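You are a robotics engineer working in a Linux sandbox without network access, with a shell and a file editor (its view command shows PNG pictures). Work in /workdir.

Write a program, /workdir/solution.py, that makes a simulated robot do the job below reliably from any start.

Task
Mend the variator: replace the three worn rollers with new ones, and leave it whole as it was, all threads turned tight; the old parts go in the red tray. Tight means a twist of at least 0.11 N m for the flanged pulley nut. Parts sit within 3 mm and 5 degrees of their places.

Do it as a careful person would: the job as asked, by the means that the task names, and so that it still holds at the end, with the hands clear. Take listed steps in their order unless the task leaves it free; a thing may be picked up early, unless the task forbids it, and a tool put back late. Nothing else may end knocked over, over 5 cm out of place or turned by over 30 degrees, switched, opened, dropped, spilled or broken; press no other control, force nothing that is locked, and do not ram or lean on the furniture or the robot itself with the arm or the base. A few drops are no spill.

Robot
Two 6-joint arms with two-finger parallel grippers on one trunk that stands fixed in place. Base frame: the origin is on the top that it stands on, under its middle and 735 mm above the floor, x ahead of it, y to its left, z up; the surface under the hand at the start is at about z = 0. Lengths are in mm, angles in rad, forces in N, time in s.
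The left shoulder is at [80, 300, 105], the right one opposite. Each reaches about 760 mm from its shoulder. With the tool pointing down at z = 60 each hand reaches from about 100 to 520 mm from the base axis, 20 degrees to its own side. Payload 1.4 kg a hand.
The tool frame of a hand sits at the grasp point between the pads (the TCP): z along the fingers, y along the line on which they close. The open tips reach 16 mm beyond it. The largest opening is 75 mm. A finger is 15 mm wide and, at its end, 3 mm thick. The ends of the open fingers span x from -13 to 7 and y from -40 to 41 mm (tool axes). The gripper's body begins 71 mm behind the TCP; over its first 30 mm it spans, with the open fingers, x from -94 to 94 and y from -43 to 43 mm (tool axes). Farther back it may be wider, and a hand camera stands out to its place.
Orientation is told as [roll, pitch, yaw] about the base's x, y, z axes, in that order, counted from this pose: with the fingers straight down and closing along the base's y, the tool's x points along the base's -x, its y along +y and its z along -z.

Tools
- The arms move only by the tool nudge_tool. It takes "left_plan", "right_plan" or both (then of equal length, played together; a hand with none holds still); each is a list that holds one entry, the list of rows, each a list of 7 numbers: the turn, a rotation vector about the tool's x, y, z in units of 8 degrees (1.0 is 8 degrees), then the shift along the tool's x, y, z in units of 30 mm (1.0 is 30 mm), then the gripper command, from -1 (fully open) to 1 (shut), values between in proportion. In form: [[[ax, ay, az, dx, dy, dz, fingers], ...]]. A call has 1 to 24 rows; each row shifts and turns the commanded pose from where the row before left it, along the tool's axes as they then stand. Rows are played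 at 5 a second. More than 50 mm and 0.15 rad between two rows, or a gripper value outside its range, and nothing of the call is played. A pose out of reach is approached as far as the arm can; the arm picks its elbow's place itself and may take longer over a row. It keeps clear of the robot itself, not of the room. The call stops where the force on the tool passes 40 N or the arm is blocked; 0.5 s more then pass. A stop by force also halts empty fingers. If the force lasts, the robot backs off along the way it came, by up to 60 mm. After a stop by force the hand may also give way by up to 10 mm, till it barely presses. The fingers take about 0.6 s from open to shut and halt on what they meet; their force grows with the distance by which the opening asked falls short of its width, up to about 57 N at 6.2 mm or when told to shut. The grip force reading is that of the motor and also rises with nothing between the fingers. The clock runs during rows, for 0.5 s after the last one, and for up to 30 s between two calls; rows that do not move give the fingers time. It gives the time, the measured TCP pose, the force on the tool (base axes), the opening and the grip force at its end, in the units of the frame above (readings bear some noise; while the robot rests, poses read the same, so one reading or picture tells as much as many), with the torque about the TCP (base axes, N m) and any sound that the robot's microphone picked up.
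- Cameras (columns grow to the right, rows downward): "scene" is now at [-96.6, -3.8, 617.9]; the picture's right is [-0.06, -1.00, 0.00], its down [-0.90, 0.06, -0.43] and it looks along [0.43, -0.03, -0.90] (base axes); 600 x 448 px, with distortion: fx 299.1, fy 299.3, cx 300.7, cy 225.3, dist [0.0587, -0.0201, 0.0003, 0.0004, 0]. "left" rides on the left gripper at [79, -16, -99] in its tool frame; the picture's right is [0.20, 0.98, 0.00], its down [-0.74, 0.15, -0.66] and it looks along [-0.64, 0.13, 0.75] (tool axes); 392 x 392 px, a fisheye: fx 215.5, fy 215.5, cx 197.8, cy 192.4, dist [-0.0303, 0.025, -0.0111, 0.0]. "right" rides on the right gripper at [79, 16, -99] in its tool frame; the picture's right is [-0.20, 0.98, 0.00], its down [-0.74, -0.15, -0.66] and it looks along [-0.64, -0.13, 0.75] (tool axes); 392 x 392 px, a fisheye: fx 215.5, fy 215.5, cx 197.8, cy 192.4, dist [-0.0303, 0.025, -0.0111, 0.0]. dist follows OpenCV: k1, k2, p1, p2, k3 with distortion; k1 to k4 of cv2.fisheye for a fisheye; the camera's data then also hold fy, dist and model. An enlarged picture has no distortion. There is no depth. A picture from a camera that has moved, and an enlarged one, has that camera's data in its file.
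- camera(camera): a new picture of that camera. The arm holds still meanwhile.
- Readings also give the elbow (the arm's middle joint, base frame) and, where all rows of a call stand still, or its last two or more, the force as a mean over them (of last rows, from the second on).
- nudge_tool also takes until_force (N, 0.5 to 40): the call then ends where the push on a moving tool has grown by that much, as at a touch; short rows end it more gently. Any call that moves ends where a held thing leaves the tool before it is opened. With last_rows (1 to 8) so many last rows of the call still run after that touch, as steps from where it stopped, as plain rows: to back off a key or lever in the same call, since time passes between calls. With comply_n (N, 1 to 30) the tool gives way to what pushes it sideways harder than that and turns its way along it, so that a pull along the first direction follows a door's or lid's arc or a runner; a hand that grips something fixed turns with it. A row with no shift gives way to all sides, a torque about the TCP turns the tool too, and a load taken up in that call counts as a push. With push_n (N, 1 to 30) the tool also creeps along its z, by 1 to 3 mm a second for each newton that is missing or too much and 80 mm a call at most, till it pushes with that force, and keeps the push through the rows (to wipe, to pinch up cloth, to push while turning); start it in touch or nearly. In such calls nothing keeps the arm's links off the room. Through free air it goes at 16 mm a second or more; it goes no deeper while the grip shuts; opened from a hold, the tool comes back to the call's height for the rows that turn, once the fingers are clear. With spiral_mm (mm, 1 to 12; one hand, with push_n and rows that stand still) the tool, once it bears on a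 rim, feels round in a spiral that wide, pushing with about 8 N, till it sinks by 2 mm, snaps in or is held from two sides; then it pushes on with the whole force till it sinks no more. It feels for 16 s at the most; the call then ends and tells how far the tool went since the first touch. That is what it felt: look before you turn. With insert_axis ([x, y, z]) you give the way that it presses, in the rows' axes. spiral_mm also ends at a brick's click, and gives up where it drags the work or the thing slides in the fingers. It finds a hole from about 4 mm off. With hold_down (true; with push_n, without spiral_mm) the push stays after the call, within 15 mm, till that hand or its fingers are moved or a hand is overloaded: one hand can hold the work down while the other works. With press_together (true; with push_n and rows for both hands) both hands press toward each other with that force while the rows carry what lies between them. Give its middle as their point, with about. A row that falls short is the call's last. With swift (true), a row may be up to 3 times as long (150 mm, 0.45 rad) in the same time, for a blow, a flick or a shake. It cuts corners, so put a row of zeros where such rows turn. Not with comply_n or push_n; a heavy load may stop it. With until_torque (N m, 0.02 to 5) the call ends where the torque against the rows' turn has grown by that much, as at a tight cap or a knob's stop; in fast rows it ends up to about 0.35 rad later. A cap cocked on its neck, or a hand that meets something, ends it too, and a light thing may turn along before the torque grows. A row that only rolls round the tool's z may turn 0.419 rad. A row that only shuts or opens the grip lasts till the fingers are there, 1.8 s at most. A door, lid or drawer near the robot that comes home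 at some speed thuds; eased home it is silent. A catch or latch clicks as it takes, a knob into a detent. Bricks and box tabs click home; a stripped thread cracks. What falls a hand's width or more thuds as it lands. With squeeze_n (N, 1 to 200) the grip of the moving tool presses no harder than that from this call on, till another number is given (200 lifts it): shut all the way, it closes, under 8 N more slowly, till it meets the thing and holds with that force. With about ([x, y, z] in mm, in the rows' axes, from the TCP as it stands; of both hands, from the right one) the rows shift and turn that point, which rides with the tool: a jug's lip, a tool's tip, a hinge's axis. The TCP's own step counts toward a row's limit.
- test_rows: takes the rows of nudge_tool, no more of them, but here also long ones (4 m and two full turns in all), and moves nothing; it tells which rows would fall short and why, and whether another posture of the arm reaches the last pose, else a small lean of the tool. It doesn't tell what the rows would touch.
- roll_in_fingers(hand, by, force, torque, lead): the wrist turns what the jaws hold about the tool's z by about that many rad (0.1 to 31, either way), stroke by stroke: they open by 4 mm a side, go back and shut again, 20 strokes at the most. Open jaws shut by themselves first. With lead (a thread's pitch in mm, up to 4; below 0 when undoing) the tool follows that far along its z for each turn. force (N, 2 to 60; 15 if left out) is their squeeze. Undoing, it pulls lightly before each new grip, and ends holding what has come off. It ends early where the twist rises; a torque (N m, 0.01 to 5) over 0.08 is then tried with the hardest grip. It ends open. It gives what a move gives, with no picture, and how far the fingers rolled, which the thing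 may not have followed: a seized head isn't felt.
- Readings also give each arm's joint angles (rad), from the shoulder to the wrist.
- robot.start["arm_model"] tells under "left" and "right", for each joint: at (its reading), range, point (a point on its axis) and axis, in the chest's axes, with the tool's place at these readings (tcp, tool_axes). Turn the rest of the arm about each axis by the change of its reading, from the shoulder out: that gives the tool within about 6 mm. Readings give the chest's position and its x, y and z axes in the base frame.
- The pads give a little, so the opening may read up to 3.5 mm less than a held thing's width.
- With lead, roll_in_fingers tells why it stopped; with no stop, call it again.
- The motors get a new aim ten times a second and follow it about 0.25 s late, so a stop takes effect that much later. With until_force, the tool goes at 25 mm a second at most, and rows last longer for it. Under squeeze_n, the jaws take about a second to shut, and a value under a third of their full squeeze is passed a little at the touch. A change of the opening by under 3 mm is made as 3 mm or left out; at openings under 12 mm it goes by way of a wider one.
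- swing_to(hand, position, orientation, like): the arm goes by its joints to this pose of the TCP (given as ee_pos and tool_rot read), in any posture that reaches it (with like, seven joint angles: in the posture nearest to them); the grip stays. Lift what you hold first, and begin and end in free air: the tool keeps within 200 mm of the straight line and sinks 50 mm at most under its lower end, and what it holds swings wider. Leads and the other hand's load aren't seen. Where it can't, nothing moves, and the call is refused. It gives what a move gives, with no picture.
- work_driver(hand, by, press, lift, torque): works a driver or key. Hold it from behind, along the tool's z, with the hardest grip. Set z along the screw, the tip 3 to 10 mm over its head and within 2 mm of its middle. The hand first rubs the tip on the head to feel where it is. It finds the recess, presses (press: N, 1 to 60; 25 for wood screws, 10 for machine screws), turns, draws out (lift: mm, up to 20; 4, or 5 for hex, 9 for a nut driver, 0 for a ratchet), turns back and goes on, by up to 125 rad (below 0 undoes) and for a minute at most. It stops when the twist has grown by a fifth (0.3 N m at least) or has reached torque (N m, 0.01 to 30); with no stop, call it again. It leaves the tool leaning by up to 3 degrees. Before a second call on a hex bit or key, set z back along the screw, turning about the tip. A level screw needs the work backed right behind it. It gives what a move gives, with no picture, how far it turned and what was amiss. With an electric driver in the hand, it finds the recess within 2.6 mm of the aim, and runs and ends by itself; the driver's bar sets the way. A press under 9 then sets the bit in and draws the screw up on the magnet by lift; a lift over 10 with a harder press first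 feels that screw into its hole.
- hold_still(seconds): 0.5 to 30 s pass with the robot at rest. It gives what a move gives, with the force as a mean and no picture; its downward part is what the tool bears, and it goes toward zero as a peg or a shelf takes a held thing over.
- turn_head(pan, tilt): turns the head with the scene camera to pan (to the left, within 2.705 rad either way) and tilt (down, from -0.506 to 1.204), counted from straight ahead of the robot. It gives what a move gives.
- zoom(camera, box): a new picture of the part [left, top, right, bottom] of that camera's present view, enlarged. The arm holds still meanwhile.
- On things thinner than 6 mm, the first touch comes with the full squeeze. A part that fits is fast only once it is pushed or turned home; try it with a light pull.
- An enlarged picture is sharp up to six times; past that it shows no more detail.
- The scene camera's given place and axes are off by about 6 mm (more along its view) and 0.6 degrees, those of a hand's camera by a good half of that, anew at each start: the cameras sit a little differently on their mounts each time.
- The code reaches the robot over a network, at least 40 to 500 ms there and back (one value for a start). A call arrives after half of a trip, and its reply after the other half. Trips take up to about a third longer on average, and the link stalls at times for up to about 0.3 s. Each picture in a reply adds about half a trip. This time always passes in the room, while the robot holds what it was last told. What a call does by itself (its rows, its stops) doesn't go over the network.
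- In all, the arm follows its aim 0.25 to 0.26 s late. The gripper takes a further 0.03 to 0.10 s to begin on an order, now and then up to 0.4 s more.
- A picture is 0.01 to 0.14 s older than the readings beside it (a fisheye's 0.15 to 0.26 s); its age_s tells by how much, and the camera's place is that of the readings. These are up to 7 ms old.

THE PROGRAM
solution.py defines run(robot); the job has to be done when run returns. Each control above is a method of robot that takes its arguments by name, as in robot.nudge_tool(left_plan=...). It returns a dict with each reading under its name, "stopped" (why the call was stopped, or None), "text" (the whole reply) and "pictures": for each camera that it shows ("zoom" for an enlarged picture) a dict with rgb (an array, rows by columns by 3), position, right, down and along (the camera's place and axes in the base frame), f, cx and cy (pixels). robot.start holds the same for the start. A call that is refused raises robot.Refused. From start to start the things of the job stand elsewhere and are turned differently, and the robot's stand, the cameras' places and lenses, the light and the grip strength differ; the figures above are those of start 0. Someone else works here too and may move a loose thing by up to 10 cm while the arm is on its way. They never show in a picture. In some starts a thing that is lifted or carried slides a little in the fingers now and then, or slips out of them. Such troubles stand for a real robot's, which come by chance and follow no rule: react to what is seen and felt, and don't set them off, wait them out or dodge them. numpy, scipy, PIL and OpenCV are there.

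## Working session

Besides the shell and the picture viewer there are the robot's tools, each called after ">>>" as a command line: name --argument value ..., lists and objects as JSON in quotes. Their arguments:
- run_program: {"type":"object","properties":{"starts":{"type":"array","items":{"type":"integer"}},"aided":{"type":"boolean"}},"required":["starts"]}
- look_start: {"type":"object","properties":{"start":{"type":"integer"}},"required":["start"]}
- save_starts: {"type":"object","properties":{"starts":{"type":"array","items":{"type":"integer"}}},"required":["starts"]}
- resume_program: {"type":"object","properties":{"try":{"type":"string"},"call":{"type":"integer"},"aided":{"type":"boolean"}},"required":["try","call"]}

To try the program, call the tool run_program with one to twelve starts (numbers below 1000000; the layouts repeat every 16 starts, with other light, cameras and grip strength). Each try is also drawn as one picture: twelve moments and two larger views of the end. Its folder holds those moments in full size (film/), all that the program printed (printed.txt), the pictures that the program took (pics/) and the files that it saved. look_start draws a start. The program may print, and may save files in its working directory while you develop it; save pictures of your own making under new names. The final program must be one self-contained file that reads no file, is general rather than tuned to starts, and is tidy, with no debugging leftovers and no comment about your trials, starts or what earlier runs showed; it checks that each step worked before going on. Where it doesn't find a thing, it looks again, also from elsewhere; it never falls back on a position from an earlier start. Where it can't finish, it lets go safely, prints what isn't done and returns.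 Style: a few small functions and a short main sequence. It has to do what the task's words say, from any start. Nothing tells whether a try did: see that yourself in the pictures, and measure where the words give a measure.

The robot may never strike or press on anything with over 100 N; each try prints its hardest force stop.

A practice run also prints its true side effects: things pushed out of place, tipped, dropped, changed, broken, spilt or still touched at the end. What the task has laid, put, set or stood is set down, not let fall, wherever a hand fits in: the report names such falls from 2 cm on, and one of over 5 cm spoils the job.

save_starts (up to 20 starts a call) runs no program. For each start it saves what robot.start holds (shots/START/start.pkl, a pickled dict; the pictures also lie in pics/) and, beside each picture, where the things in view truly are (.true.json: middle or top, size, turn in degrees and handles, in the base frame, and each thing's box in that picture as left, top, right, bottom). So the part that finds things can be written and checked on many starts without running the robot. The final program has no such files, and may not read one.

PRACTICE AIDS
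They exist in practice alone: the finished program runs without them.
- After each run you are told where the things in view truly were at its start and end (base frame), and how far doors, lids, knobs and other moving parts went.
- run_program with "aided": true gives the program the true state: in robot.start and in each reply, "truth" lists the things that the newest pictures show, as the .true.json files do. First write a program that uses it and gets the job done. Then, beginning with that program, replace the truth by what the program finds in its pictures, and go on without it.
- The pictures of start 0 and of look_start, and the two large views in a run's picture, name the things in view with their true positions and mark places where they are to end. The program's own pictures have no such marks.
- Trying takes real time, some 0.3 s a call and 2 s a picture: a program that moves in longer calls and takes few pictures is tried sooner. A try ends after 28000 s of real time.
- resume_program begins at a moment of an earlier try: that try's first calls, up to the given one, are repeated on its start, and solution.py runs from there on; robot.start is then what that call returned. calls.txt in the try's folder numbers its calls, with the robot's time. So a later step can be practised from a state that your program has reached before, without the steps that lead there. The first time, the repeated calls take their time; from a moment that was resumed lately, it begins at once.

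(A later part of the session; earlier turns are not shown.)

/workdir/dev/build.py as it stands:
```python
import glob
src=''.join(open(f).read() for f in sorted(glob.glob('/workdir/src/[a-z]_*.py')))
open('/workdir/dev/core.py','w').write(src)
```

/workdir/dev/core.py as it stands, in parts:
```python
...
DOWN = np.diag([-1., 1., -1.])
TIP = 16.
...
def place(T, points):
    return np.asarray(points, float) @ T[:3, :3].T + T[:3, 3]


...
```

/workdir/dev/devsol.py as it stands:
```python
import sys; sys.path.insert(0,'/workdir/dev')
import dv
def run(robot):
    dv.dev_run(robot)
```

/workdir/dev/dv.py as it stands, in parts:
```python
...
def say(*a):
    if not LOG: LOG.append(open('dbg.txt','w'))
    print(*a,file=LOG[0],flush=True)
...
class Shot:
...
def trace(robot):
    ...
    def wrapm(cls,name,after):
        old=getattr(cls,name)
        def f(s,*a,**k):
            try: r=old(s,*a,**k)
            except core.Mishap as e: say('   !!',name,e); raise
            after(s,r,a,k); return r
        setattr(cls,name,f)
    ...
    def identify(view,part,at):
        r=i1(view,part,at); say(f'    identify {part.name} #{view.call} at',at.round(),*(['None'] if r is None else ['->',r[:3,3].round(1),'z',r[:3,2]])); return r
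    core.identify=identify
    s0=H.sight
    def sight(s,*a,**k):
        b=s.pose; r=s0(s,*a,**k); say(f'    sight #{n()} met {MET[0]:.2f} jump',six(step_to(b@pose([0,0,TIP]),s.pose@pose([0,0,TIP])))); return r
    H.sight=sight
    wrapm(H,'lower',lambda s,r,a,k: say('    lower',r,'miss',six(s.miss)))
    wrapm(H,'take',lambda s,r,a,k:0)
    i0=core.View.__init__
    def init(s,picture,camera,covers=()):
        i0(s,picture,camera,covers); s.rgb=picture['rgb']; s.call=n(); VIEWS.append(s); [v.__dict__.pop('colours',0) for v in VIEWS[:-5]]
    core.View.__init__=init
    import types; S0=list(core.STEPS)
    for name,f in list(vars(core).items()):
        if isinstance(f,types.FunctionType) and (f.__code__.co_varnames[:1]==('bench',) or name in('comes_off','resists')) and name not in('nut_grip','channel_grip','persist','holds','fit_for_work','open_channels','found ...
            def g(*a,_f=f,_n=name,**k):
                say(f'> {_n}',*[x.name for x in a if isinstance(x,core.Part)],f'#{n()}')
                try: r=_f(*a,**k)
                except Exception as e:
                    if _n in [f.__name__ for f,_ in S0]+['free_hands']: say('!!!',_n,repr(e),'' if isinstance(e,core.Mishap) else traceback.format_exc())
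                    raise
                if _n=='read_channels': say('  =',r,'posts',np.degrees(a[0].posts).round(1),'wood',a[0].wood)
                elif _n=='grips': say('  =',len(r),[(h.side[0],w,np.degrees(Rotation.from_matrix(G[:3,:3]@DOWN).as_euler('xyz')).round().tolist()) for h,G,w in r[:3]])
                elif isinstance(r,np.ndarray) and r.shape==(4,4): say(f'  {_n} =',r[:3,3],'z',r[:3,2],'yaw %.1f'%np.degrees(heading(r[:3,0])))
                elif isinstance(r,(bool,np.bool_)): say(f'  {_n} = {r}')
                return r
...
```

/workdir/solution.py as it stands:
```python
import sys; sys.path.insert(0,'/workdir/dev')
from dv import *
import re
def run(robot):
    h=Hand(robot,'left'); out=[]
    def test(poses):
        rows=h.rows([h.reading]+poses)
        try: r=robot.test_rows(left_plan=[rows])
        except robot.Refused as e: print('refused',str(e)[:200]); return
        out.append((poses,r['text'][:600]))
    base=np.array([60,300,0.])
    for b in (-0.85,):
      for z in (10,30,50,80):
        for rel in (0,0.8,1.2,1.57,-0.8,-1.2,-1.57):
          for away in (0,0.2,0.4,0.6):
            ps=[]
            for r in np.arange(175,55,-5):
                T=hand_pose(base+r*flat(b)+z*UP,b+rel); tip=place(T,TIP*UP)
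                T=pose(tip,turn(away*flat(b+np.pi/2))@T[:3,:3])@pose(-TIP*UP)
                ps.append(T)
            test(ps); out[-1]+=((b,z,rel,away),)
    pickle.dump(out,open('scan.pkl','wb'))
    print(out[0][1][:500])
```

```bash
cd /workdir && python3 - <<'E'
s=open('dev/dv.py').read()
s=s.replace("'likely_places','visit','resting_places'):","'likely_places','visit','resting_places','grips','grip_costs'):")
s=s.replace("""                elif _n=='grips': say('  =',len(r),[(h.side[0],w,np.degrees(Rotation.from_matrix(G[:3,:3]@DOWN).as_euler('xyz')).round().tolist()) for h,G,w in r[:3]])
""","")
s=s.replace("""    wrapm(H,'take',lambda s,r,a,k:0)
""","""    wrapm(H,'take',lambda s,r,a,k:0)
    wrapm(H,'allows',lambda s,r,a,k: say('    allows',r,s.side[0],place(a[0],[0,0,TIP]).round(),np.degrees(Rotation.from_matrix(a[0][:3,:3]@DOWN).as_euler('xyz')).round(),'open',round(a[1],1)))
""")
open('dev/dv.py','w').write(s)
E
python3 dev/build.py && cp dev/devsol.py solution.py && cat dev/t38.py | head -40; cat dev/t41.py | head -30
```

```text
# offline: head spots + hand identify + grips for the dropped parts of run 023
from t34 import *
import re,time
def setup(run,upto,undist=None):
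    b=bench_of(run); V=vws(run); L=logs(run)
    txt=open(f'/workdir/runs/{run}/dbg.txt').read()
    seat=[(int(m[1])+1,eval(m[2]),np.radians(float(m[3]))) for m in re.finditer(r'> read_channels #(\d+)\n  = (\{.*\}) posts (\S+)',txt)]
    seat=[s for s in seat if s[0]<=upto+1]
    if seat:
        c,ch,b.posts=seat[-1]; b.seated=[b.channel(k)@LYING for k in ch['new']+ch['worn'] if undist is None or k in undist]
    tv=np.array([t['centre'] for t in L[0][2]['truth'] if t['name']=='finned sheave'][0]); 
    return b,V,L,(b.axis-tv)*[1,1,0]
def rpy(G): return np.degrees(Rotation.from_matrix(G[:3,:3]@DOWN).as_euler('xyz')).round().tolist()
if __name__=='__main__':
  ims=[]
  for run,part,hk,ks,und in (('023_start24',WORN,170,(173,178,192),None),('023_start14',WORN,236,(225,),(0,2,4)),('023_start16',NEW,639,(672,),None),('023_start18',PLATE,242,(),None),('023_start20',PLATE,270,(),None),('023_start22',PLATE,474,(),None)):
    b,V,L,off=setup(run,hk,und); v=b.survey(V[hk]); s=b.spots(part,v,b.changes(v))
    print(run,'head spots',[(p-off).round().tolist() for p in s])
    views=[V[min(k for k in V if k>=c)] for c in ks] or [V[max(k for k in V if V[k].rgb.shape[1]==600 and V[k].f>900)]]
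    for v in views:
        T=None; t0=time.time(); sp=[]
        for at in s:
            sp=[p for p in b.spots(part,v) if np.linalg.norm(p-at)<23+part.radius]
            T=next((T for T in (identify(v,part,p) for p in [*sp[:2],at]) if T is not None),None)
            if T is not None: break
        print('   ',[(p-off).round().tolist() for p in sp],None if T is None else ((T[:3,3]-off).round(1),T[:3,2].round(2)),'%.1fs'%(time.time()-t0))
        ims.append(overlay(v.rgb,v,[(part.shape,T)] if T is not None else [],1,1.2)[:392,-392-(v.rgb.shape[1]-392)//2:][:,:392])
        if T is not None:
            t0=time.time(); b.takers=b.hands
            g=[x for x in itertools.islice((x for x in grips(b,part,T) if x[0].reaches(x[1],moved(x[1],18*UP))),2)]
            print('      grips',[(h.side[0],round(float(w),1),round(float(o)),rpy(G)) for h,G,w,o in g],'%.1fs'%(time.time()-t0))
  tile(ims,4)
# regression: redo all recorded identify calls with the present code
from t38 import *
import sys
PN={p.name:p for p in (NEW,WORN,NUT,PLATE)}
R=collections.defaultdict(list)
for run in sorted(sum([glob.glob('/workdir/runs/'+p+'*') for p in sys.argv[1:]],[])):
    run=run.split('/')[-1]; V=vws(run); txt=open(f'/workdir/runs/{run}/dbg.txt').read(); done=[]
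    for m in re.finditer(r'identify (.*?) #(\d+) at \[(.*?)\] (None|-> \[(.*?)\] z \[(.*?)\])',txt):
        part=PN[m[1]]; at=np.array(m[3].split(),float)
        if any(p is part and apart(a,at)<4 for p,a in done): continue
        done.append((part,at)); T=identify(V[int(m[2])],part,at)
        old=None if m[4]=='None' else (np.array(m[5].split(),float),np.array(m[6].split(),float))
        if (old is None)!=(T is None): print(run,m[1],m[2],at,'old',old,'new',None if T is None else (T[:3,3].round(1),T[:3,2]))
        elif old is not None:
            d=np.linalg.norm(T[:3,3]-old[0]); a=np.degrees(np.arccos(min(1,abs(T[:3,2]@old[1])/np.linalg.norm(old[1])))); R[m[1]].append((d,a))
            if d>4 or a>10: print(run,m[1],m[2],'old',old,'new',T[:3,3].round(1),T[:3,2])
for k,v in R.items(): print(k,len(v),np.median(v,0),np.max(v,0))
```

>>> run_program --starts '[13,14,19,16,28,27]' --aided true

```text
start 13: the program ran to its end; ended at 1149 s after 511 calls; force stops 0; side effects: none; picture: runs/025_start13/film.png
truly, at the start (base frame, mm): finned sheave middle [275.0, 30.0, 33.0], turned -90.0 degrees; sliding sheave middle [275.0, 30.0, 67.0], turned -90.0 degrees; green roller middle [281.0, 158.0, 20.0], turned 106.0 degrees; green roller middle [405.0, 227.0, 10.0], turned -110.0 degrees; green roller middle [380.0, -47.0, 10.0], turned -133.0 degrees; dark ramp plate middle [274.0, 30.0, 89.0], turned -90.0 degrees; flanged pulley nut middle [275.0, 30.0, 108.0], turned -90.0 degrees; red tray top [297.0, -148.0, 4.0], turned -87.0 degrees; new spark plug middle [360.0, 310.0, 39.0], turned -90.0 degrees; red plug boot middle [362.0, 360.0, 40.0], turned 0.0 degrees; thick head washer middle [285.0, 310.0, 27.0], turned -90.0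 degrees; tall head nut middle [370.0, 410.0, 32.0], turned -90.0 degrees; thick head washer middle [285.0, 360.0, 27.0], turned -90.0 degrees; tall head nut middle [325.0, 410.0, 32.0], turned -90.0 degrees; wooden peg board middle [300.0, 385.0, 15.0], turned -90.0 degrees; thick head washer middle [285.0, 410.0, 27.0], turned -90.0 degrees
truly, at the end (base frame, mm): finned sheave middle [275.0, 30.0, 33.0], turned -91.0 degrees; sliding sheave middle [275.0, 30.0, 67.0], turned -87.0 degrees; green roller middle [300.0, 47.0, 70.0], turned -147.0 degrees; green roller middle [277.0, 0.0, 70.0], turned 93.0 degrees; dark ramp plate middle [275.0, 30.0, 89.0], turned -86.0 degrees; flanged pulley nut middle [275.0, 30.0, 108.0], turned 68.0 degrees; worn roller middle [336.0, -152.0, 14.0], turned -152.0 degrees; worn roller middle [278.0, -153.0, 14.0], turned 33.0 degrees; worn roller middle [300.0, -177.0, 14.0], turned -156.0 degrees; red tray top [297.0, -148.0, 4.0], turned -87.0 degrees; new spark plug middle [360.0, 310.0, 39.0], turned -90.0 degrees; red plug boot middle [362.0, 360.0, 40.0], turned 0.0 degrees; thick head washer middle [285.0, 310.0, 27.0], turned -90.0 degrees; tall head nut middle [370.0, 410.0, 32.0], turned -90.0 degrees; thick head washer middle [285.0, 360.0, 27.0], turned -90.0 degrees; tall head nut middle [325.0, 410.0, 32.0], turned -90.0 degrees
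The variator is mended.

start 14: the program ran to its end; ended at 1098 s after 490 calls; force stops 0; side effects: none; picture: runs/025_start14/film.png
truly, at the start (base frame, mm): finned sheave middle [225.0, -70.0, 33.0], turned -90.0 degrees; sliding sheave middle [225.0, -70.0, 67.0], turned -90.0 degrees; green roller middle [84.0, 17.0, 10.0], turned 18.0 degrees; green roller middle [362.0, -60.0, 10.0], turned 73.0 degrees; green roller middle [112.0, 100.0, 10.0], turned -42.0 degrees; dark ramp plate middle [224.0, -70.0, 89.0], turned -90.0 degrees; flanged pulley nut middle [225.0, -70.0, 108.0], turned -90.0 degrees; red tray top [272.0, -224.0, 4.0], turned -88.0 degrees; tall head nut middle [320.0, 310.0, 32.0], turned -90.0 degrees; red plug boot middle [312.0, 260.0, 40.0], turned 0.0 degrees; tall head nut middle [320.0, 360.0, 32.0], turned -90.0 degrees; new spark plug middle [310.0, 210.0, 39.0], turned -90.0 degrees; tall head nut middle [275.0, 310.0, 32.0], turned -90.0 degrees; tall head nut middle [275.0, 360.0, 32.0], turned -90.0 degrees; wooden peg board middle [250.0, 285.0, 15.0], turned -90.0 degrees; red tray middle [272.0, -224.0, 14.0], turned -88.0 degrees
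truly, at the end (base frame, mm): finned sheave middle [225.0, -70.0, 33.0], turned -90.0 degrees; sliding sheave middle [225.0, -70.0, 67.0], turned -89.0 degrees; dark ramp plate middle [225.0, -70.0, 89.0], turned -89.0 degrees; flanged pulley nut middle [225.0, -70.0, 108.0], turned 39.0 degrees; worn roller middle [233.0, -200.0, 14.0], turned -151.0 degrees; worn roller middle [255.0, -227.0, 14.0], turned 19.0 degrees; worn roller middle [304.0, -233.0, 14.0], turned 15.0 degrees; red tray top [272.0, -224.0, 4.0], turned -88.0 degrees; tall head nut middle [320.0, 310.0, 32.0], turned -90.0 degrees; red plug boot middle [312.0, 260.0, 40.0], turned 0.0 degrees; tall head nut middle [320.0, 360.0, 32.0], turned -90.0 degrees; new spark plug middle [310.0, 210.0, 39.0], turned -90.0 degrees; tall head nut middle [275.0, 310.0, 32.0], turned -90.0 degrees; tall head nut middle [275.0, 360.0, 32.0], turned -90.0 degrees; wooden peg board middle [250.0, 285.0, 15.0], turned -90.0 degrees; red tray middle [272.0, -224.0, 14.0], turned -88.0 degrees
The variator is mended.

start 19: the program ran to its end; ended at 1150 s after 566 calls; force stops 0; side effects: none; picture: runs/025_start19/film.png
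truly, at the start (base frame, mm): finned sheave middle [275.0, 30.0, 33.0], turned -90.0 degrees; sliding sheave middle [275.0, 30.0, 67.0], turned -90.0 degrees; green roller middle [151.0, 35.0, 10.0], turned -35.0 degrees; green roller middle [123.0, 227.0, 20.0], turned 109.0 degrees; green roller middle [387.0, 203.0, 10.0], turned 163.0 degrees; dark ramp plate middle [274.0, 30.0, 89.0], turned -90.0 degrees; flanged pulley nut middle [275.0, 30.0, 108.0], turned -90.0 degrees; red tray top [267.0, -160.0, 4.0], turned -121.0 degrees; new spark plug middle [360.0, 310.0, 39.0], turned -90.0 degrees; red plug boot middle [362.0, 360.0, 40.0], turned 0.0 degrees; thick head washer middle [285.0, 310.0, 27.0], turned -90.0 degrees; tall head nut middle [370.0, 410.0, 32.0], turned -90.0 degrees; thick head washer middle [285.0, 360.0, 27.0], turned -90.0 degrees; tall head nut middle [325.0, 410.0, 32.0], turned -90.0 degrees; wooden peg board middle [300.0, 385.0, 15.0], turned -90.0 degrees; thick head washer middle [285.0, 410.0, 27.0], turned -90.0 degrees
truly, at the end (base frame, mm): finned sheave middle [275.0, 30.0, 33.0], turned -90.0 degrees; sliding sheave middle [275.0, 30.0, 67.0], turned -90.0 degrees; green roller middle [300.0, 44.0, 70.0], turned 32.0 degrees; dark ramp plate middle [275.0, 30.0, 89.0], turned -90.0 degrees; flanged pulley nut middle [275.0, 30.0, 108.0], turned 68.0 degrees; worn roller middle [228.0, -165.0, 14.0], turned -141.0 degrees; worn roller middle [285.0, -183.0, 14.0], turned 25.0 degrees; worn roller middle [259.0, -141.0, 14.0], turned 39.0 degrees; red tray top [267.0, -160.0, 4.0], turned -121.0 degrees; new spark plug middle [360.0, 310.0, 39.0], turned -90.0 degrees; red plug boot middle [362.0, 360.0, 40.0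], turned 0.0 degrees; thick head washer middle [285.0, 310.0, 27.0], turned -90.0 degrees; tall head nut middle [370.0, 410.0, 32.0], turned -90.0 degrees; thick head washer middle [285.0, 360.0, 27.0], turned -90.0 degrees; tall head nut middle [325.0, 410.0, 32.0], turned -90.0 degrees; wooden peg board middle [300.0, 385.0, 15.0], turned -90.0 degrees
A try failed: the left camera does not show the new roller where it should be.
The variator is mended.

start 16: the program ran to its end; ended at 1197 s after 546 calls; force stops 0; side effects: none; picture: runs/025_start16/film.png
truly, at the start (base frame, mm): finned sheave middle [225.0, 30.0, 33.0], turned -90.0 degrees; sliding sheave middle [225.0, 30.0, 67.0], turned -90.0 degrees; green roller middle [348.0, 93.0, 10.0], turned -156.0 degrees; green roller middle [339.0, 137.0, 8.0], turned 68.0 degrees; green roller middle [65.0, 63.0, 10.0], turned 146.0 degrees; dark ramp plate middle [224.0, 30.0, 89.0], turned -90.0 degrees; flanged pulley nut middle [225.0, 30.0, 108.0], turned -90.0 degrees; red tray top [290.0, -164.0, 4.0], turned -83.0 degrees; new spark plug middle [310.0, 310.0, 39.0], turned -90.0 degrees; red plug boot middle [312.0, 360.0, 40.0], turned 0.0 degrees; tall head nut middle [320.0, 410.0, 32.0], turned -90.0 degrees; thick head washer middle [235.0, 310.0, 27.0], turned -90.0 degrees; tall head nut middle [275.0, 410.0, 32.0], turned -90.0 degrees; thick head washer middle [235.0, 360.0, 27.0], turned -90.0 degrees; tall head nut middle [320.0, 460.0, 32.0], turned -90.0 degrees; wooden peg board middle [250.0, 385.0, 15.0], turned -90.0 degrees
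truly, at the end (base frame, mm): finned sheave middle [225.0, 30.0, 33.0], turned -90.0 degrees; sliding sheave middle [225.0, 30.0, 67.0], turned -90.0 degrees; green roller middle [225.0, 0.0, 70.0], turned 89.0 degrees; green roller middle [250.0, 44.0, 70.0], turned -148.0 degrees; dark ramp plate middle [225.0, 30.0, 89.0], turned -90.0 degrees; flanged pulley nut middle [225.0, 30.0, 108.0], turned 61.0 degrees; worn roller middle [337.0, -142.0, 14.0], turned -152.0 degrees; worn roller middle [322.0, -178.0, 14.0], turned 23.0 degrees; worn roller middle [269.0, -158.0, 14.0], turned 32.0 degrees; red tray top [292.0, -167.0, 4.0], turned -85.0 degrees; new spark plug middle [310.0, 310.0, 39.0], turned -90.0 degrees; red plug boot middle [312.0, 360.0, 40.0], turned 0.0 degrees; tall head nut middle [320.0, 410.0, 32.0], turned -90.0 degrees; thick head washer middle [235.0, 310.0, 27.0], turned -90.0 degrees; tall head nut middle [275.0, 410.0, 32.0], turned -90.0 degrees; red tray middle [292.0, -167.0, 14.0], turned -85.0 degrees
A try failed: the left camera does not show the nut where it should be.
The variator is mended.

start 28: the program ran to its end; ended at 1069 s after 532 calls; force stops 0; side effects: none; picture: runs/025_start28/film.png
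truly, at the start (base frame, mm): finned sheave middle [225.0, 30.0, 33.0], turned -90.0 degrees; sliding sheave middle [225.0, 30.0, 67.0], turned -90.0 degrees; green roller middle [160.0, 253.0, 8.0], turned -138.0 degrees; green roller middle [292.0, 194.0, 20.0], turned 86.0 degrees; green roller middle [72.0, 132.0, 10.0], turned -138.0 degrees; dark ramp plate middle [224.0, 30.0, 89.0], turned -90.0 degrees; flanged pulley nut middle [225.0, 30.0, 108.0], turned -90.0 degrees; red tray top [282.0, -141.0, 4.0], turned -91.0 degrees; new spark plug middle [310.0, 310.0, 39.0], turned -90.0 degrees; red plug boot middle [312.0, 360.0, 40.0], turned 0.0 degrees; tall head nut middle [320.0, 410.0, 32.0], turned -90.0 degrees; thick head washer middle [235.0, 310.0, 27.0], turned -90.0 degrees; tall head nut middle [275.0, 410.0, 32.0], turned -90.0 degrees; thick head washer middle [235.0, 360.0, 27.0], turned -90.0 degrees; tall head nut middle [320.0, 460.0, 32.0], turned -90.0 degrees; wooden peg board middle [250.0, 385.0, 15.0], turned -90.0 degrees
truly, at the end (base frame, mm): finned sheave middle [225.0, 30.0, 33.0], turned -90.0 degrees; sliding sheave middle [225.0, 30.0, 67.0], turned -91.0 degrees; green roller middle [225.0, 0.0, 70.0], turned 89.0 degrees; dark ramp plate middle [225.0, 30.0, 89.0], turned -91.0 degrees; flanged pulley nut middle [225.0, 30.0, 108.0], turned -65.0 degrees; worn roller middle [317.0, -165.0, 14.0], turned -152.0 degrees; worn roller middle [249.0, -113.0, 14.0], turned 45.0 degrees; worn roller middle [279.0, -142.0, 14.0], turned 36.0 degrees; red tray top [282.0, -141.0, 4.0], turned -91.0 degrees; new spark plug middle [310.0, 310.0, 39.0], turned -90.0 degrees; red plug boot middle [312.0, 360.0, 40.0], turned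 0.0 degrees; tall head nut middle [320.0, 410.0, 32.0], turned -90.0 degrees; tall head nut middle [275.0, 410.0, 32.0], turned -90.0 degrees; thick head washer middle [235.0, 310.0, 27.0], turned -90.0 degrees; thick head washer middle [235.0, 360.0, 27.0], turned -90.0 degrees; tall head nut middle [320.0, 460.0, 32.0], turned -90.0 degrees
A try failed: the nut slipped out of the left hand.
The variator is mended.

start 27: the program ran to its end; ended at 961 s after 480 calls; force stops 0; side effects: none; picture: runs/025_start27/film.png
truly, at the start (base frame, mm): finned sheave middle [275.0, -20.0, 33.0], turned -90.0 degrees; sliding sheave middle [275.0, -20.0, 67.0], turned -90.0 degrees; green roller middle [146.0, -40.0, 10.0], turned 50.0 degrees; green roller middle [368.0, 55.0, 10.0], turned -156.0 degrees; green roller middle [93.0, 138.0, 10.0], turned -99.0 degrees; dark ramp plate middle [274.0, -20.0, 89.0], turned -90.0 degrees; flanged pulley nut middle [275.0, -20.0, 108.0], turned -90.0 degrees; red tray top [210.0, -217.0, 4.0], turned -108.0 degrees; red plug boot middle [362.0, 310.0, 40.0], turned 0.0 degrees; new spark plug middle [360.0, 260.0, 39.0], turned -90.0 degrees; tall head nut middle [370.0, 360.0, 32.0], turned -90.0 degrees; tall head nut middle [325.0, 360.0, 32.0], turned -90.0 degrees; thick head washer middle [285.0, 310.0, 27.0], turned -90.0 degrees; tall head nut middle [370.0, 410.0, 32.0], turned -90.0 degrees; thick head washer middle [285.0, 260.0, 27.0], turned -90.0 degrees; wooden peg board middle [300.0, 335.0, 15.0], turned -90.0 degrees
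truly, at the end (base frame, mm): finned sheave middle [275.0, -20.0, 33.0], turned -90.0 degrees; sliding sheave middle [275.0, -20.0, 67.0], turned -90.0 degrees; green roller middle [275.0, -50.0, 70.0], turned 90.0 degrees; dark ramp plate middle [274.0, -20.0, 89.0], turned -89.0 degrees; flanged pulley nut middle [275.0, -20.0, 108.0], turned -51.0 degrees; worn roller middle [261.0, -218.0, 14.0], turned -158.0 degrees; worn roller middle [234.0, -244.0, 14.0], turned 19.0 degrees; worn roller middle [197.0, -202.0, 14.0], turned 76.0 degrees; red tray top [212.0, -220.0, 4.0], turned -109.0 degrees; red plug boot middle [362.0, 310.0, 40.0], turned 0.0 degrees; new spark plug middle [360.0, 260.0, 39.0], turned -90.0 degrees; tall head nut middle [370.0, 360.0, 32.0], turned -90.0 degrees; tall head nut middle [325.0, 360.0, 32.0], turned -90.0 degrees; thick head washer middle [285.0, 310.0, 27.0], turned -90.0 degrees; tall head nut middle [370.0, 410.0, 32.0], turned -90.0 degrees; thick head washer middle [285.0, 260.0, 27.0], turned -90.0 degrees
The variator is mended.
```

```bash
cd /workdir && for s in 19 16 28; do echo == $s; grep -v "^      #\|    go \|sight #" runs/025_start$s/dbg.txt | grep -B14 -A16 '^!!!' | cut -c1-170 | head -48; done; tail -qn1 runs/025*/dbg.txt
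```

```text
== 19
  = {'new': [0, 2, 4], 'worn': [], 'none': [1, 3, 5]} posts -60.0 wood [-0.49 -0.03  4.68]
> ways_in #238
> fetch new roller #238
> seek new roller #238
    spots new roller #239 [[384, 202, 12], [148, 34, 12], [126, 230, 12]]
> inspect new roller #239
> look_down #239
    spots new roller #242 [[382, 204, 12]]
    identify new roller #242 at [382. 204.  12.] -> [384.6 204.    6.1] z [0.28 0.96 0.06]
  inspect = [384.62 203.98   6.09] z [0.28 0.96 0.06] yaw 163.7
  seek = [384.62 203.98   6.09] z [0.28 0.96 0.06] yaw 163.7
> pick new roller #242
    allows True l [385. 204.   8.] [  0.   0. -16.] open 28.4
    spot new roller #246 met 0.00 None
!!! put_in_new_rollers Mishap('the left camera does not show the new roller where it should be') 
> free_hands #246
> put_in_new_rollers #248
> read_channels #248
  = {'new': [0, 2, 4], 'worn': [], 'none': [1, 3, 5]} posts -60.0 wood [-0.49 -0.03  4.69]
> ways_in #249
> fetch new roller #249
> seek new roller #249
    spots new roller #250 [[390, 134, 12], [148, 34, 12], [126, 230, 12]]
> inspect new roller #250
> look_down #250
    spots new roller #253 [[388, 136, 12]]
    identify new roller #253 at [388. 136.  12.] -> [388.6 137.    8.1] z [ 0.82 -0.57 -0.03]
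  inspect = [388.6  136.97   8.11] z [ 0.82 -0.57 -0.03] yaw 55.0
  seek = [388.6  136.97   8.11] z [ 0.82 -0.57 -0.03] yaw 55.0
> pick new roller #253
    allows True l [389. 137.  10.] [ 0. 12. 55.] open 28.4
== 16
> on_shaft nut #395
    spot nut #397 met 0.15 None
> start_nut #397
> fetch nut #397
> seek nut #397
> inspect nut #397
> look_down #397
    spots nut #401 [[368, 252, 12]]
    identify nut #401 at [368. 252.  12.] -> [372.1 252.8  -1.9] z [-0.   -0.01  1.  ]
  inspect = [372.08 252.83  -1.88] z [-0.   -0.01  1.  ] yaw -8.8
  seek = [372.08 252.83  -1.88] z [-0.   -0.01  1.  ] yaw -8.8
> pick nut #401
    allows True l [372. 253.   5.] [ 0.  0. -9.] open 32.3
    spot nut #405 met 0.00 None
!!! screw_on_nut Mishap('the left camera does not show the nut where it should be') 
> free_hands #405
> screw_on_nut #407
> look_at_shaft nut #407
> on_shaft nut #410
    spot nut #412 met 0.16 None
> start_nut #412
> fetch nut #412
> seek nut #412
> inspect nut #412
> look_down #412
    spots nut #416 []
    identify nut #416 at [372. 252.  12.] None
    spots nut #418 [[348, 184, 12]]
> inspect nut #418
> look_down #418
    spots nut #421 [[350, 192, 12]]
== 28
> turn_nut #88
> grip_nut #91
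> turn_nut #94
> comes_off #96
  comes_off = False
> grip_nut #99
> turn_nut #103
> comes_off #105
  comes_off = True
> set_aside #107
    spot nut #108 met 0.83 at [221.8  25.3 131.1] z [-0.06 -0.02  1.  ] yaw 29.3 shift [ 0.8  0.6 -4.1  1.5 -3.1 -0.2]
    held [-1.24  0.13 24.75] z [ 0.06  0.   -1.  ]
    allows True l [384. 251.   9.] [ 0.  4. 77.] open 32.3
> look_down #109
!!! take_off_nut Mishap('the nut slipped out of the left hand') 
> free_hands #110
> take_off_nut #113
> look_at_shaft nut #113
> on_shaft nut #115
    spot nut #117 met 0.18 None
> clear_away nut #117
> seek nut #117
    spots nut #119 [[144, 126, 12]]
> inspect nut #119
> look_down #119
    spots nut #122 [[146, 132, 12]]
    identify nut #122 at [146. 132.  12.] -> [149.1 129.3  -0.2] z [-0.   -0.01  1.  ]
  inspect = [149.1  129.31  -0.21] z [-0.   -0.01  1.  ] yaw -25.9
  seek = [149.1  129.31  -0.21] z [-0.   -0.01  1.  ] yaw -25.9
  clear_away = True
  take_off_nut = True
cpu 52.50067769
cpu 52.110688019
cpu 60.674941899
cpu 59.526328448
cpu 51.176754002
cpu 55.62933965
```

```bash
cd /workdir && cp dev/core.py dev/v3a.py && rm -rf dev/src_v3a && cp -r src dev/src_v3a && cp dev/core.py solution.py
```

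```text
(no output)
```

>>> run_program --starts '[100,101,102,103,104,105]'

```text
start 100: the program ran to its end; ended at 1054 s after 492 calls; force stops 0; side effects: none; picture: runs/026_start100/film.png
truly, at the start (base frame, mm): finned sheave middle [275.0, -20.0, 33.0], turned -90.0 degrees; sliding sheave middle [275.0, -20.0, 67.0], turned -90.0 degrees; green roller middle [379.0, -39.0, 10.0], turned -71.0 degrees; green roller middle [167.0, 210.0, 10.0], turned -16.0 degrees; green roller middle [130.0, 35.0, 10.0], turned -37.0 degrees; dark ramp plate middle [274.0, -20.0, 89.0], turned -90.0 degrees; flanged pulley nut middle [275.0, -20.0, 108.0], turned -90.0 degrees; red tray top [324.0, -192.0, 4.0], turned -110.0 degrees; red plug boot middle [362.0, 310.0, 40.0], turned 0.0 degrees; new spark plug middle [360.0, 260.0, 39.0], turned -90.0 degrees; tall head nut middle [370.0, 360.0, 32.0], turned -90.0 degrees; tall head nut middle [325.0, 360.0, 32.0], turned -90.0 degrees; thick head washer middle [285.0, 310.0, 27.0], turned -90.0 degrees; tall head nut middle [370.0, 410.0, 32.0], turned -90.0 degrees; thick head washer middle [285.0, 260.0, 27.0], turned -90.0 degrees; wooden peg board middle [300.0, 335.0, 15.0], turned -90.0 degrees
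truly, at the end (base frame, mm): finned sheave middle [275.0, -20.0, 33.0], turned -90.0 degrees; sliding sheave middle [275.0, -20.0, 67.0], turned -90.0 degrees; green roller middle [275.0, -50.0, 70.0], turned 90.0 degrees; dark ramp plate middle [274.0, -20.0, 89.0], turned -90.0 degrees; flanged pulley nut middle [275.0, -20.0, 108.0], turned 51.0 degrees; worn roller middle [374.0, -198.0, 14.0], turned -163.0 degrees; worn roller middle [348.0, -224.0, 14.0], turned 14.0 degrees; worn roller middle [310.0, -180.0, 14.0], turned 24.0 degrees; red tray top [325.0, -196.0, 4.0], turned -111.0 degrees; red plug boot middle [362.0, 310.0, 40.0], turned 0.0 degrees; new spark plug middle [360.0, 260.0, 39.0], turned -90.0 degrees; tall head nut middle [370.0, 360.0, 32.0], turned -90.0 degrees; tall head nut middle [325.0, 360.0, 32.0], turned -90.0 degrees; thick head washer middle [285.0, 310.0, 27.0], turned -90.0 degrees; thick head washer middle [285.0, 260.0, 27.0], turned -90.0 degrees; tall head nut middle [370.0, 410.0, 32.0], turned -90.0 degrees
The variator is mended.

start 101: the program ran to its end; ended at 1114 s after 490 calls; force stops 0; side effects: none; picture: runs/026_start101/film.png
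truly, at the start (base frame, mm): finned sheave middle [275.0, -20.0, 33.0], turned -90.0 degrees; sliding sheave middle [275.0, -20.0, 67.0], turned -90.0 degrees; green roller middle [354.0, -117.0, 10.0], turned 31.0 degrees; green roller middle [149.0, 170.0, 20.0], turned -71.0 degrees; green roller middle [318.0, 163.0, 10.0], turned 162.0 degrees; dark ramp plate middle [274.0, -20.0, 89.0], turned -90.0 degrees; flanged pulley nut middle [275.0, -20.0, 108.0], turned -90.0 degrees; red tray top [294.0, -213.0, 4.0], turned -89.0 degrees; red plug boot middle [362.0, 310.0, 40.0], turned 0.0 degrees; new spark plug middle [360.0, 260.0, 39.0], turned -90.0 degrees; tall head nut middle [370.0, 360.0, 32.0], turned -90.0 degrees; tall head nut middle [325.0, 360.0, 32.0], turned -90.0 degrees; tall head nut middle [370.0, 410.0, 32.0], turned -90.0 degrees; thick head washer middle [285.0, 310.0, 27.0], turned -90.0 degrees; thick head washer middle [285.0, 260.0, 27.0], turned -90.0 degrees; wooden peg board middle [300.0, 335.0, 15.0], turned -90.0 degrees
truly, at the end (base frame, mm): finned sheave middle [275.0, -20.0, 33.0], turned -90.0 degrees; sliding sheave middle [275.0, -20.0, 67.0], turned -90.0 degrees; green roller middle [300.0, -6.0, 70.0], turned -150.0 degrees; dark ramp plate middle [275.0, -20.0, 89.0], turned -90.0 degrees; flanged pulley nut middle [275.0, -20.0, 108.0], turned 47.0 degrees; worn roller middle [263.0, -188.0, 14.0], turned -149.0 degrees; worn roller middle [274.0, -223.0, 14.0], turned 20.0 degrees; worn roller middle [328.0, -229.0, 14.0], turned 15.0 degrees; red tray top [294.0, -213.0, 4.0], turned -89.0 degrees; red plug boot middle [362.0, 310.0, 40.0], turned 0.0 degrees; new spark plug middle [360.0, 260.0,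 39.0], turned -90.0 degrees; tall head nut middle [370.0, 360.0, 32.0], turned -90.0 degrees; tall head nut middle [325.0, 360.0, 32.0], turned -90.0 degrees; thick head washer middle [285.0, 310.0, 27.0], turned -90.0 degrees; tall head nut middle [370.0, 410.0, 32.0], turned -90.0 degrees; thick head washer middle [285.0, 260.0, 27.0], turned -90.0 degrees
The variator is mended.

start 102: the program ran to its end; ended at 1101 s after 511 calls; force stops 0; side effects: none; picture: runs/026_start102/film.png
truly, at the start (base frame, mm): finned sheave middle [275.0, -20.0, 33.0], turned -90.0 degrees; sliding sheave middle [275.0, -20.0, 67.0], turned -90.0 degrees; green roller middle [271.0, 204.0, 20.0], turned 161.0 degrees; green roller middle [149.0, -58.0, 10.0], turned 112.0 degrees; green roller middle [219.0, 204.0, 20.0], turned 92.0 degrees; dark ramp plate middle [274.0, -20.0, 89.0], turned -90.0 degrees; flanged pulley nut middle [275.0, -20.0, 108.0], turned -90.0 degrees; red tray top [269.0, -204.0, 4.0], turned -115.0 degrees; red plug boot middle [362.0, 310.0, 40.0], turned 0.0 degrees; new spark plug middle [360.0, 260.0, 39.0], turned -90.0 degrees; tall head nut middle [370.0, 360.0, 32.0], turned -90.0 degrees; tall head nut middle [325.0, 360.0, 32.0], turned -90.0 degrees; tall head nut middle [370.0, 410.0, 32.0], turned -90.0 degrees; thick head washer middle [285.0, 310.0, 27.0], turned -90.0 degrees; thick head washer middle [285.0, 260.0, 27.0], turned -90.0 degrees; wooden peg board middle [300.0, 335.0, 15.0], turned -90.0 degrees
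truly, at the end (base frame, mm): finned sheave middle [275.0, -20.0, 33.0], turned -90.0 degrees; sliding sheave middle [275.0, -20.0, 67.0], turned -94.0 degrees; green roller middle [250.0, -3.0, 70.0], turned 146.0 degrees; dark ramp plate middle [274.0, -20.0, 89.0], turned -95.0 degrees; flanged pulley nut middle [275.0, -20.0, 108.0], turned -57.0 degrees; worn roller middle [255.0, -188.0, 14.0], turned -150.0 degrees; worn roller middle [316.0, -212.0, 14.0], turned 19.0 degrees; worn roller middle [289.0, -232.0, 14.0], turned 17.0 degrees; red tray top [271.0, -206.0, 4.0], turned -116.0 degrees; red plug boot middle [362.0, 310.0, 40.0], turned 0.0 degrees; new spark plug middle [360.0, 260.0, 39.0], turned -90.0 degrees; tall head nut middle [370.0, 360.0, 32.0], turned -90.0 degrees; tall head nut middle [325.0, 360.0, 32.0], turned -90.0 degrees; thick head washer middle [285.0, 310.0, 27.0], turned -90.0 degrees; tall head nut middle [370.0, 410.0, 32.0], turned -90.0 degrees; thick head washer middle [285.0, 260.0, 27.0], turned -90.0 degrees
A try failed: the right camera does not show the new roller where it should be.
The variator is mended.

start 103: the program ran to its end; ended at 1085 s after 487 calls; force stops 0; side effects: none; picture: runs/026_start103/film.png
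truly, at the start (base frame, mm): finned sheave middle [225.0, 30.0, 33.0], turned -90.0 degrees; sliding sheave middle [225.0, 30.0, 67.0], turned -90.0 degrees; green roller middle [79.0, 164.0, 10.0], turned -53.0 degrees; green roller middle [103.0, 27.0, 10.0], turned 88.0 degrees; green roller middle [362.0, 171.0, 10.0], turned -12.0 degrees; dark ramp plate middle [224.0, 30.0, 89.0], turned -90.0 degrees; flanged pulley nut middle [225.0, 30.0, 108.0], turned -90.0 degrees; red tray top [301.0, -142.0, 4.0], turned -107.0 degrees; new spark plug middle [310.0, 310.0, 39.0], turned -90.0 degrees; red plug boot middle [312.0, 360.0, 40.0], turned 0.0 degrees; tall head nut middle [320.0, 410.0, 32.0], turned -90.0 degrees; thick head washer middle [235.0, 310.0, 27.0], turned -90.0 degrees; tall head nut middle [275.0, 410.0, 32.0], turned -90.0 degrees; thick head washer middle [235.0, 360.0, 27.0], turned -90.0 degrees; tall head nut middle [320.0, 460.0, 32.0], turned -90.0 degrees; wooden peg board middle [250.0, 385.0, 15.0], turned -90.0 degrees
truly, at the end (base frame, mm): finned sheave middle [225.0, 30.0, 33.0], turned -90.0 degrees; sliding sheave middle [225.0, 30.0, 67.0], turned -88.0 degrees; green roller middle [200.0, 44.0, 70.0], turned -28.0 degrees; dark ramp plate middle [224.0, 30.0, 89.0], turned -88.0 degrees; flanged pulley nut middle [225.0, 30.0, 108.0], turned 52.0 degrees; worn roller middle [287.0, -129.0, 14.0], turned -144.0 degrees; worn roller middle [353.0, -146.0, 14.0], turned 28.0 degrees; worn roller middle [322.0, -167.0, 14.0], turned 27.0 degrees; red tray top [304.0, -145.0, 4.0], turned -109.0 degrees; new spark plug middle [310.0, 310.0, 39.0], turned -90.0 degrees; red plug boot middle [312.0, 360.0, 40.0], turned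 0.0 degrees; tall head nut middle [320.0, 410.0, 32.0], turned -90.0 degrees; tall head nut middle [275.0, 410.0, 32.0], turned -90.0 degrees; thick head washer middle [235.0, 310.0, 27.0], turned -90.0 degrees; thick head washer middle [235.0, 360.0, 27.0], turned -90.0 degrees; tall head nut middle [320.0, 460.0, 32.0], turned -90.0 degrees
The variator is mended.

start 104: the program ran to its end; ended at 989 s after 485 calls; force stops 0; side effects: none; picture: runs/026_start104/film.png
truly, at the start (base frame, mm): finned sheave middle [275.0, -120.0, 33.0], turned -90.0 degrees; sliding sheave middle [275.0, -120.0, 67.0], turned -90.0 degrees; green roller middle [141.0, -72.0, 10.0], turned 62.0 degrees; green roller middle [114.0, 107.0, 10.0], turned 85.0 degrees; green roller middle [380.0, 7.0, 10.0], turned -154.0 degrees; dark ramp plate middle [274.0, -120.0, 89.0], turned -90.0 degrees; flanged pulley nut middle [275.0, -120.0, 108.0], turned -90.0 degrees; worn roller middle [275.0, -149.0, 70.0], turned -90.0 degrees; red tray top [302.0, -310.0, 4.0], turned -116.0 degrees; tall head nut middle [370.0, 310.0, 32.0], turned -90.0 degrees; tall head nut middle [370.0, 260.0, 32.0], turned -90.0 degrees; tall head nut middle [325.0, 310.0, 32.0], turned -90.0 degrees; tall head nut middle [325.0, 260.0, 32.0], turned -90.0 degrees; red plug boot middle [362.0, 210.0, 40.0], turned 0.0 degrees; thick head washer middle [285.0, 310.0, 27.0], turned -90.0 degrees; thick head washer middle [285.0, 260.0, 27.0], turned -90.0 degrees
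truly, at the end (base frame, mm): finned sheave middle [275.0, -120.0, 33.0], turned -90.0 degrees; sliding sheave middle [275.0, -120.0, 67.0], turned -90.0 degrees; green roller middle [275.0, -150.0, 70.0], turned 90.0 degrees; dark ramp plate middle [274.0, -120.0, 89.0], turned -90.0 degrees; flanged pulley nut middle [275.0, -120.0, 108.0], turned -80.0 degrees; worn roller middle [286.0, -272.0, 14.0], turned 7.0 degrees; worn roller middle [288.0, -309.0, 14.0], turned -2.0 degrees; worn roller middle [328.0, -337.0, 14.0], turned -8.0 degrees; red tray top [302.0, -310.0, 4.0], turned -116.0 degrees; tall head nut middle [370.0, 310.0, 32.0], turned -90.0 degrees; tall head nut middle [370.0, 260.0, 32.0], turned -90.0 degrees; tall head nut middle [325.0, 310.0, 32.0], turned -90.0 degrees; tall head nut middle [325.0, 260.0, 32.0], turned -90.0 degrees; red plug boot middle [362.0, 210.0, 40.0], turned 0.0 degrees; thick head washer middle [285.0, 310.0, 27.0], turned -90.0 degrees; red tray middle [302.0, -310.0, 14.0], turned -116.0 degrees
A try failed: the right camera does not show the new roller where it should be.
The variator is mended.

start 105: the program ran to its end; ended at 1414 s after 576 calls; force stops 0; side effects: none; picture: runs/026_start105/film.png
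truly, at the start (base frame, mm): finned sheave middle [225.0, 30.0, 33.0], turned -90.0 degrees; sliding sheave middle [225.0, 30.0, 67.0], turned -90.0 degrees; green roller middle [320.0, 115.0, 10.0], turned 18.0 degrees; green roller middle [253.0, 269.0, 8.0], turned 23.0 degrees; green roller middle [75.0, 16.0, 10.0], turned -168.0 degrees; dark ramp plate middle [224.0, 30.0, 89.0], turned -90.0 degrees; flanged pulley nut middle [225.0, 30.0, 108.0], turned -90.0 degrees; red tray top [281.0, -165.0, 4.0], turned -117.0 degrees; new spark plug middle [310.0, 310.0, 39.0], turned -90.0 degrees; red plug boot middle [312.0, 360.0, 40.0], turned 0.0 degrees; tall head nut middle [320.0, 410.0, 32.0], turned -90.0 degrees; thick head washer middle [235.0, 310.0, 27.0], turned -90.0 degrees; tall head nut middle [275.0, 410.0, 32.0], turned -90.0 degrees; thick head washer middle [235.0, 360.0, 27.0], turned -90.0 degrees; tall head nut middle [320.0, 460.0, 32.0], turned -90.0 degrees; wooden peg board middle [250.0, 385.0, 15.0], turned -90.0 degrees
truly, at the end (base frame, mm): finned sheave middle [225.0, 30.0, 33.0], turned -90.0 degrees; sliding sheave middle [224.0, 30.0, 67.0], turned -91.0 degrees; green roller middle [224.0, 0.0, 70.0], turned -91.0 degrees; green roller middle [250.0, 45.0, 70.0], turned 28.0 degrees; dark ramp plate middle [224.0, 31.0, 89.0], turned -92.0 degrees; flanged pulley nut middle [225.0, 30.0, 108.0], turned 61.0 degrees; worn roller middle [262.0, -128.0, 14.0], turned -140.0 degrees; worn roller middle [279.0, -167.0, 14.0], turned 31.0 degrees; worn roller middle [300.0, -201.0, 14.0], turned 21.0 degrees; red tray top [281.0, -165.0, 4.0], turned -117.0 degrees; new spark plug middle [310.0, 310.0, 39.0], turned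 -90.0 degrees; red plug boot middle [312.0, 360.0, 40.0], turned 0.0 degrees; tall head nut middle [320.0, 410.0, 32.0], turned -90.0 degrees; thick head washer middle [235.0, 310.0, 27.0], turned -90.0 degrees; tall head nut middle [275.0, 410.0, 32.0], turned -90.0 degrees; thick head washer middle [235.0, 360.0, 27.0], turned -90.0 degrees
A try failed: the left camera does not show the new roller where it should be.
The variator is mended.
```

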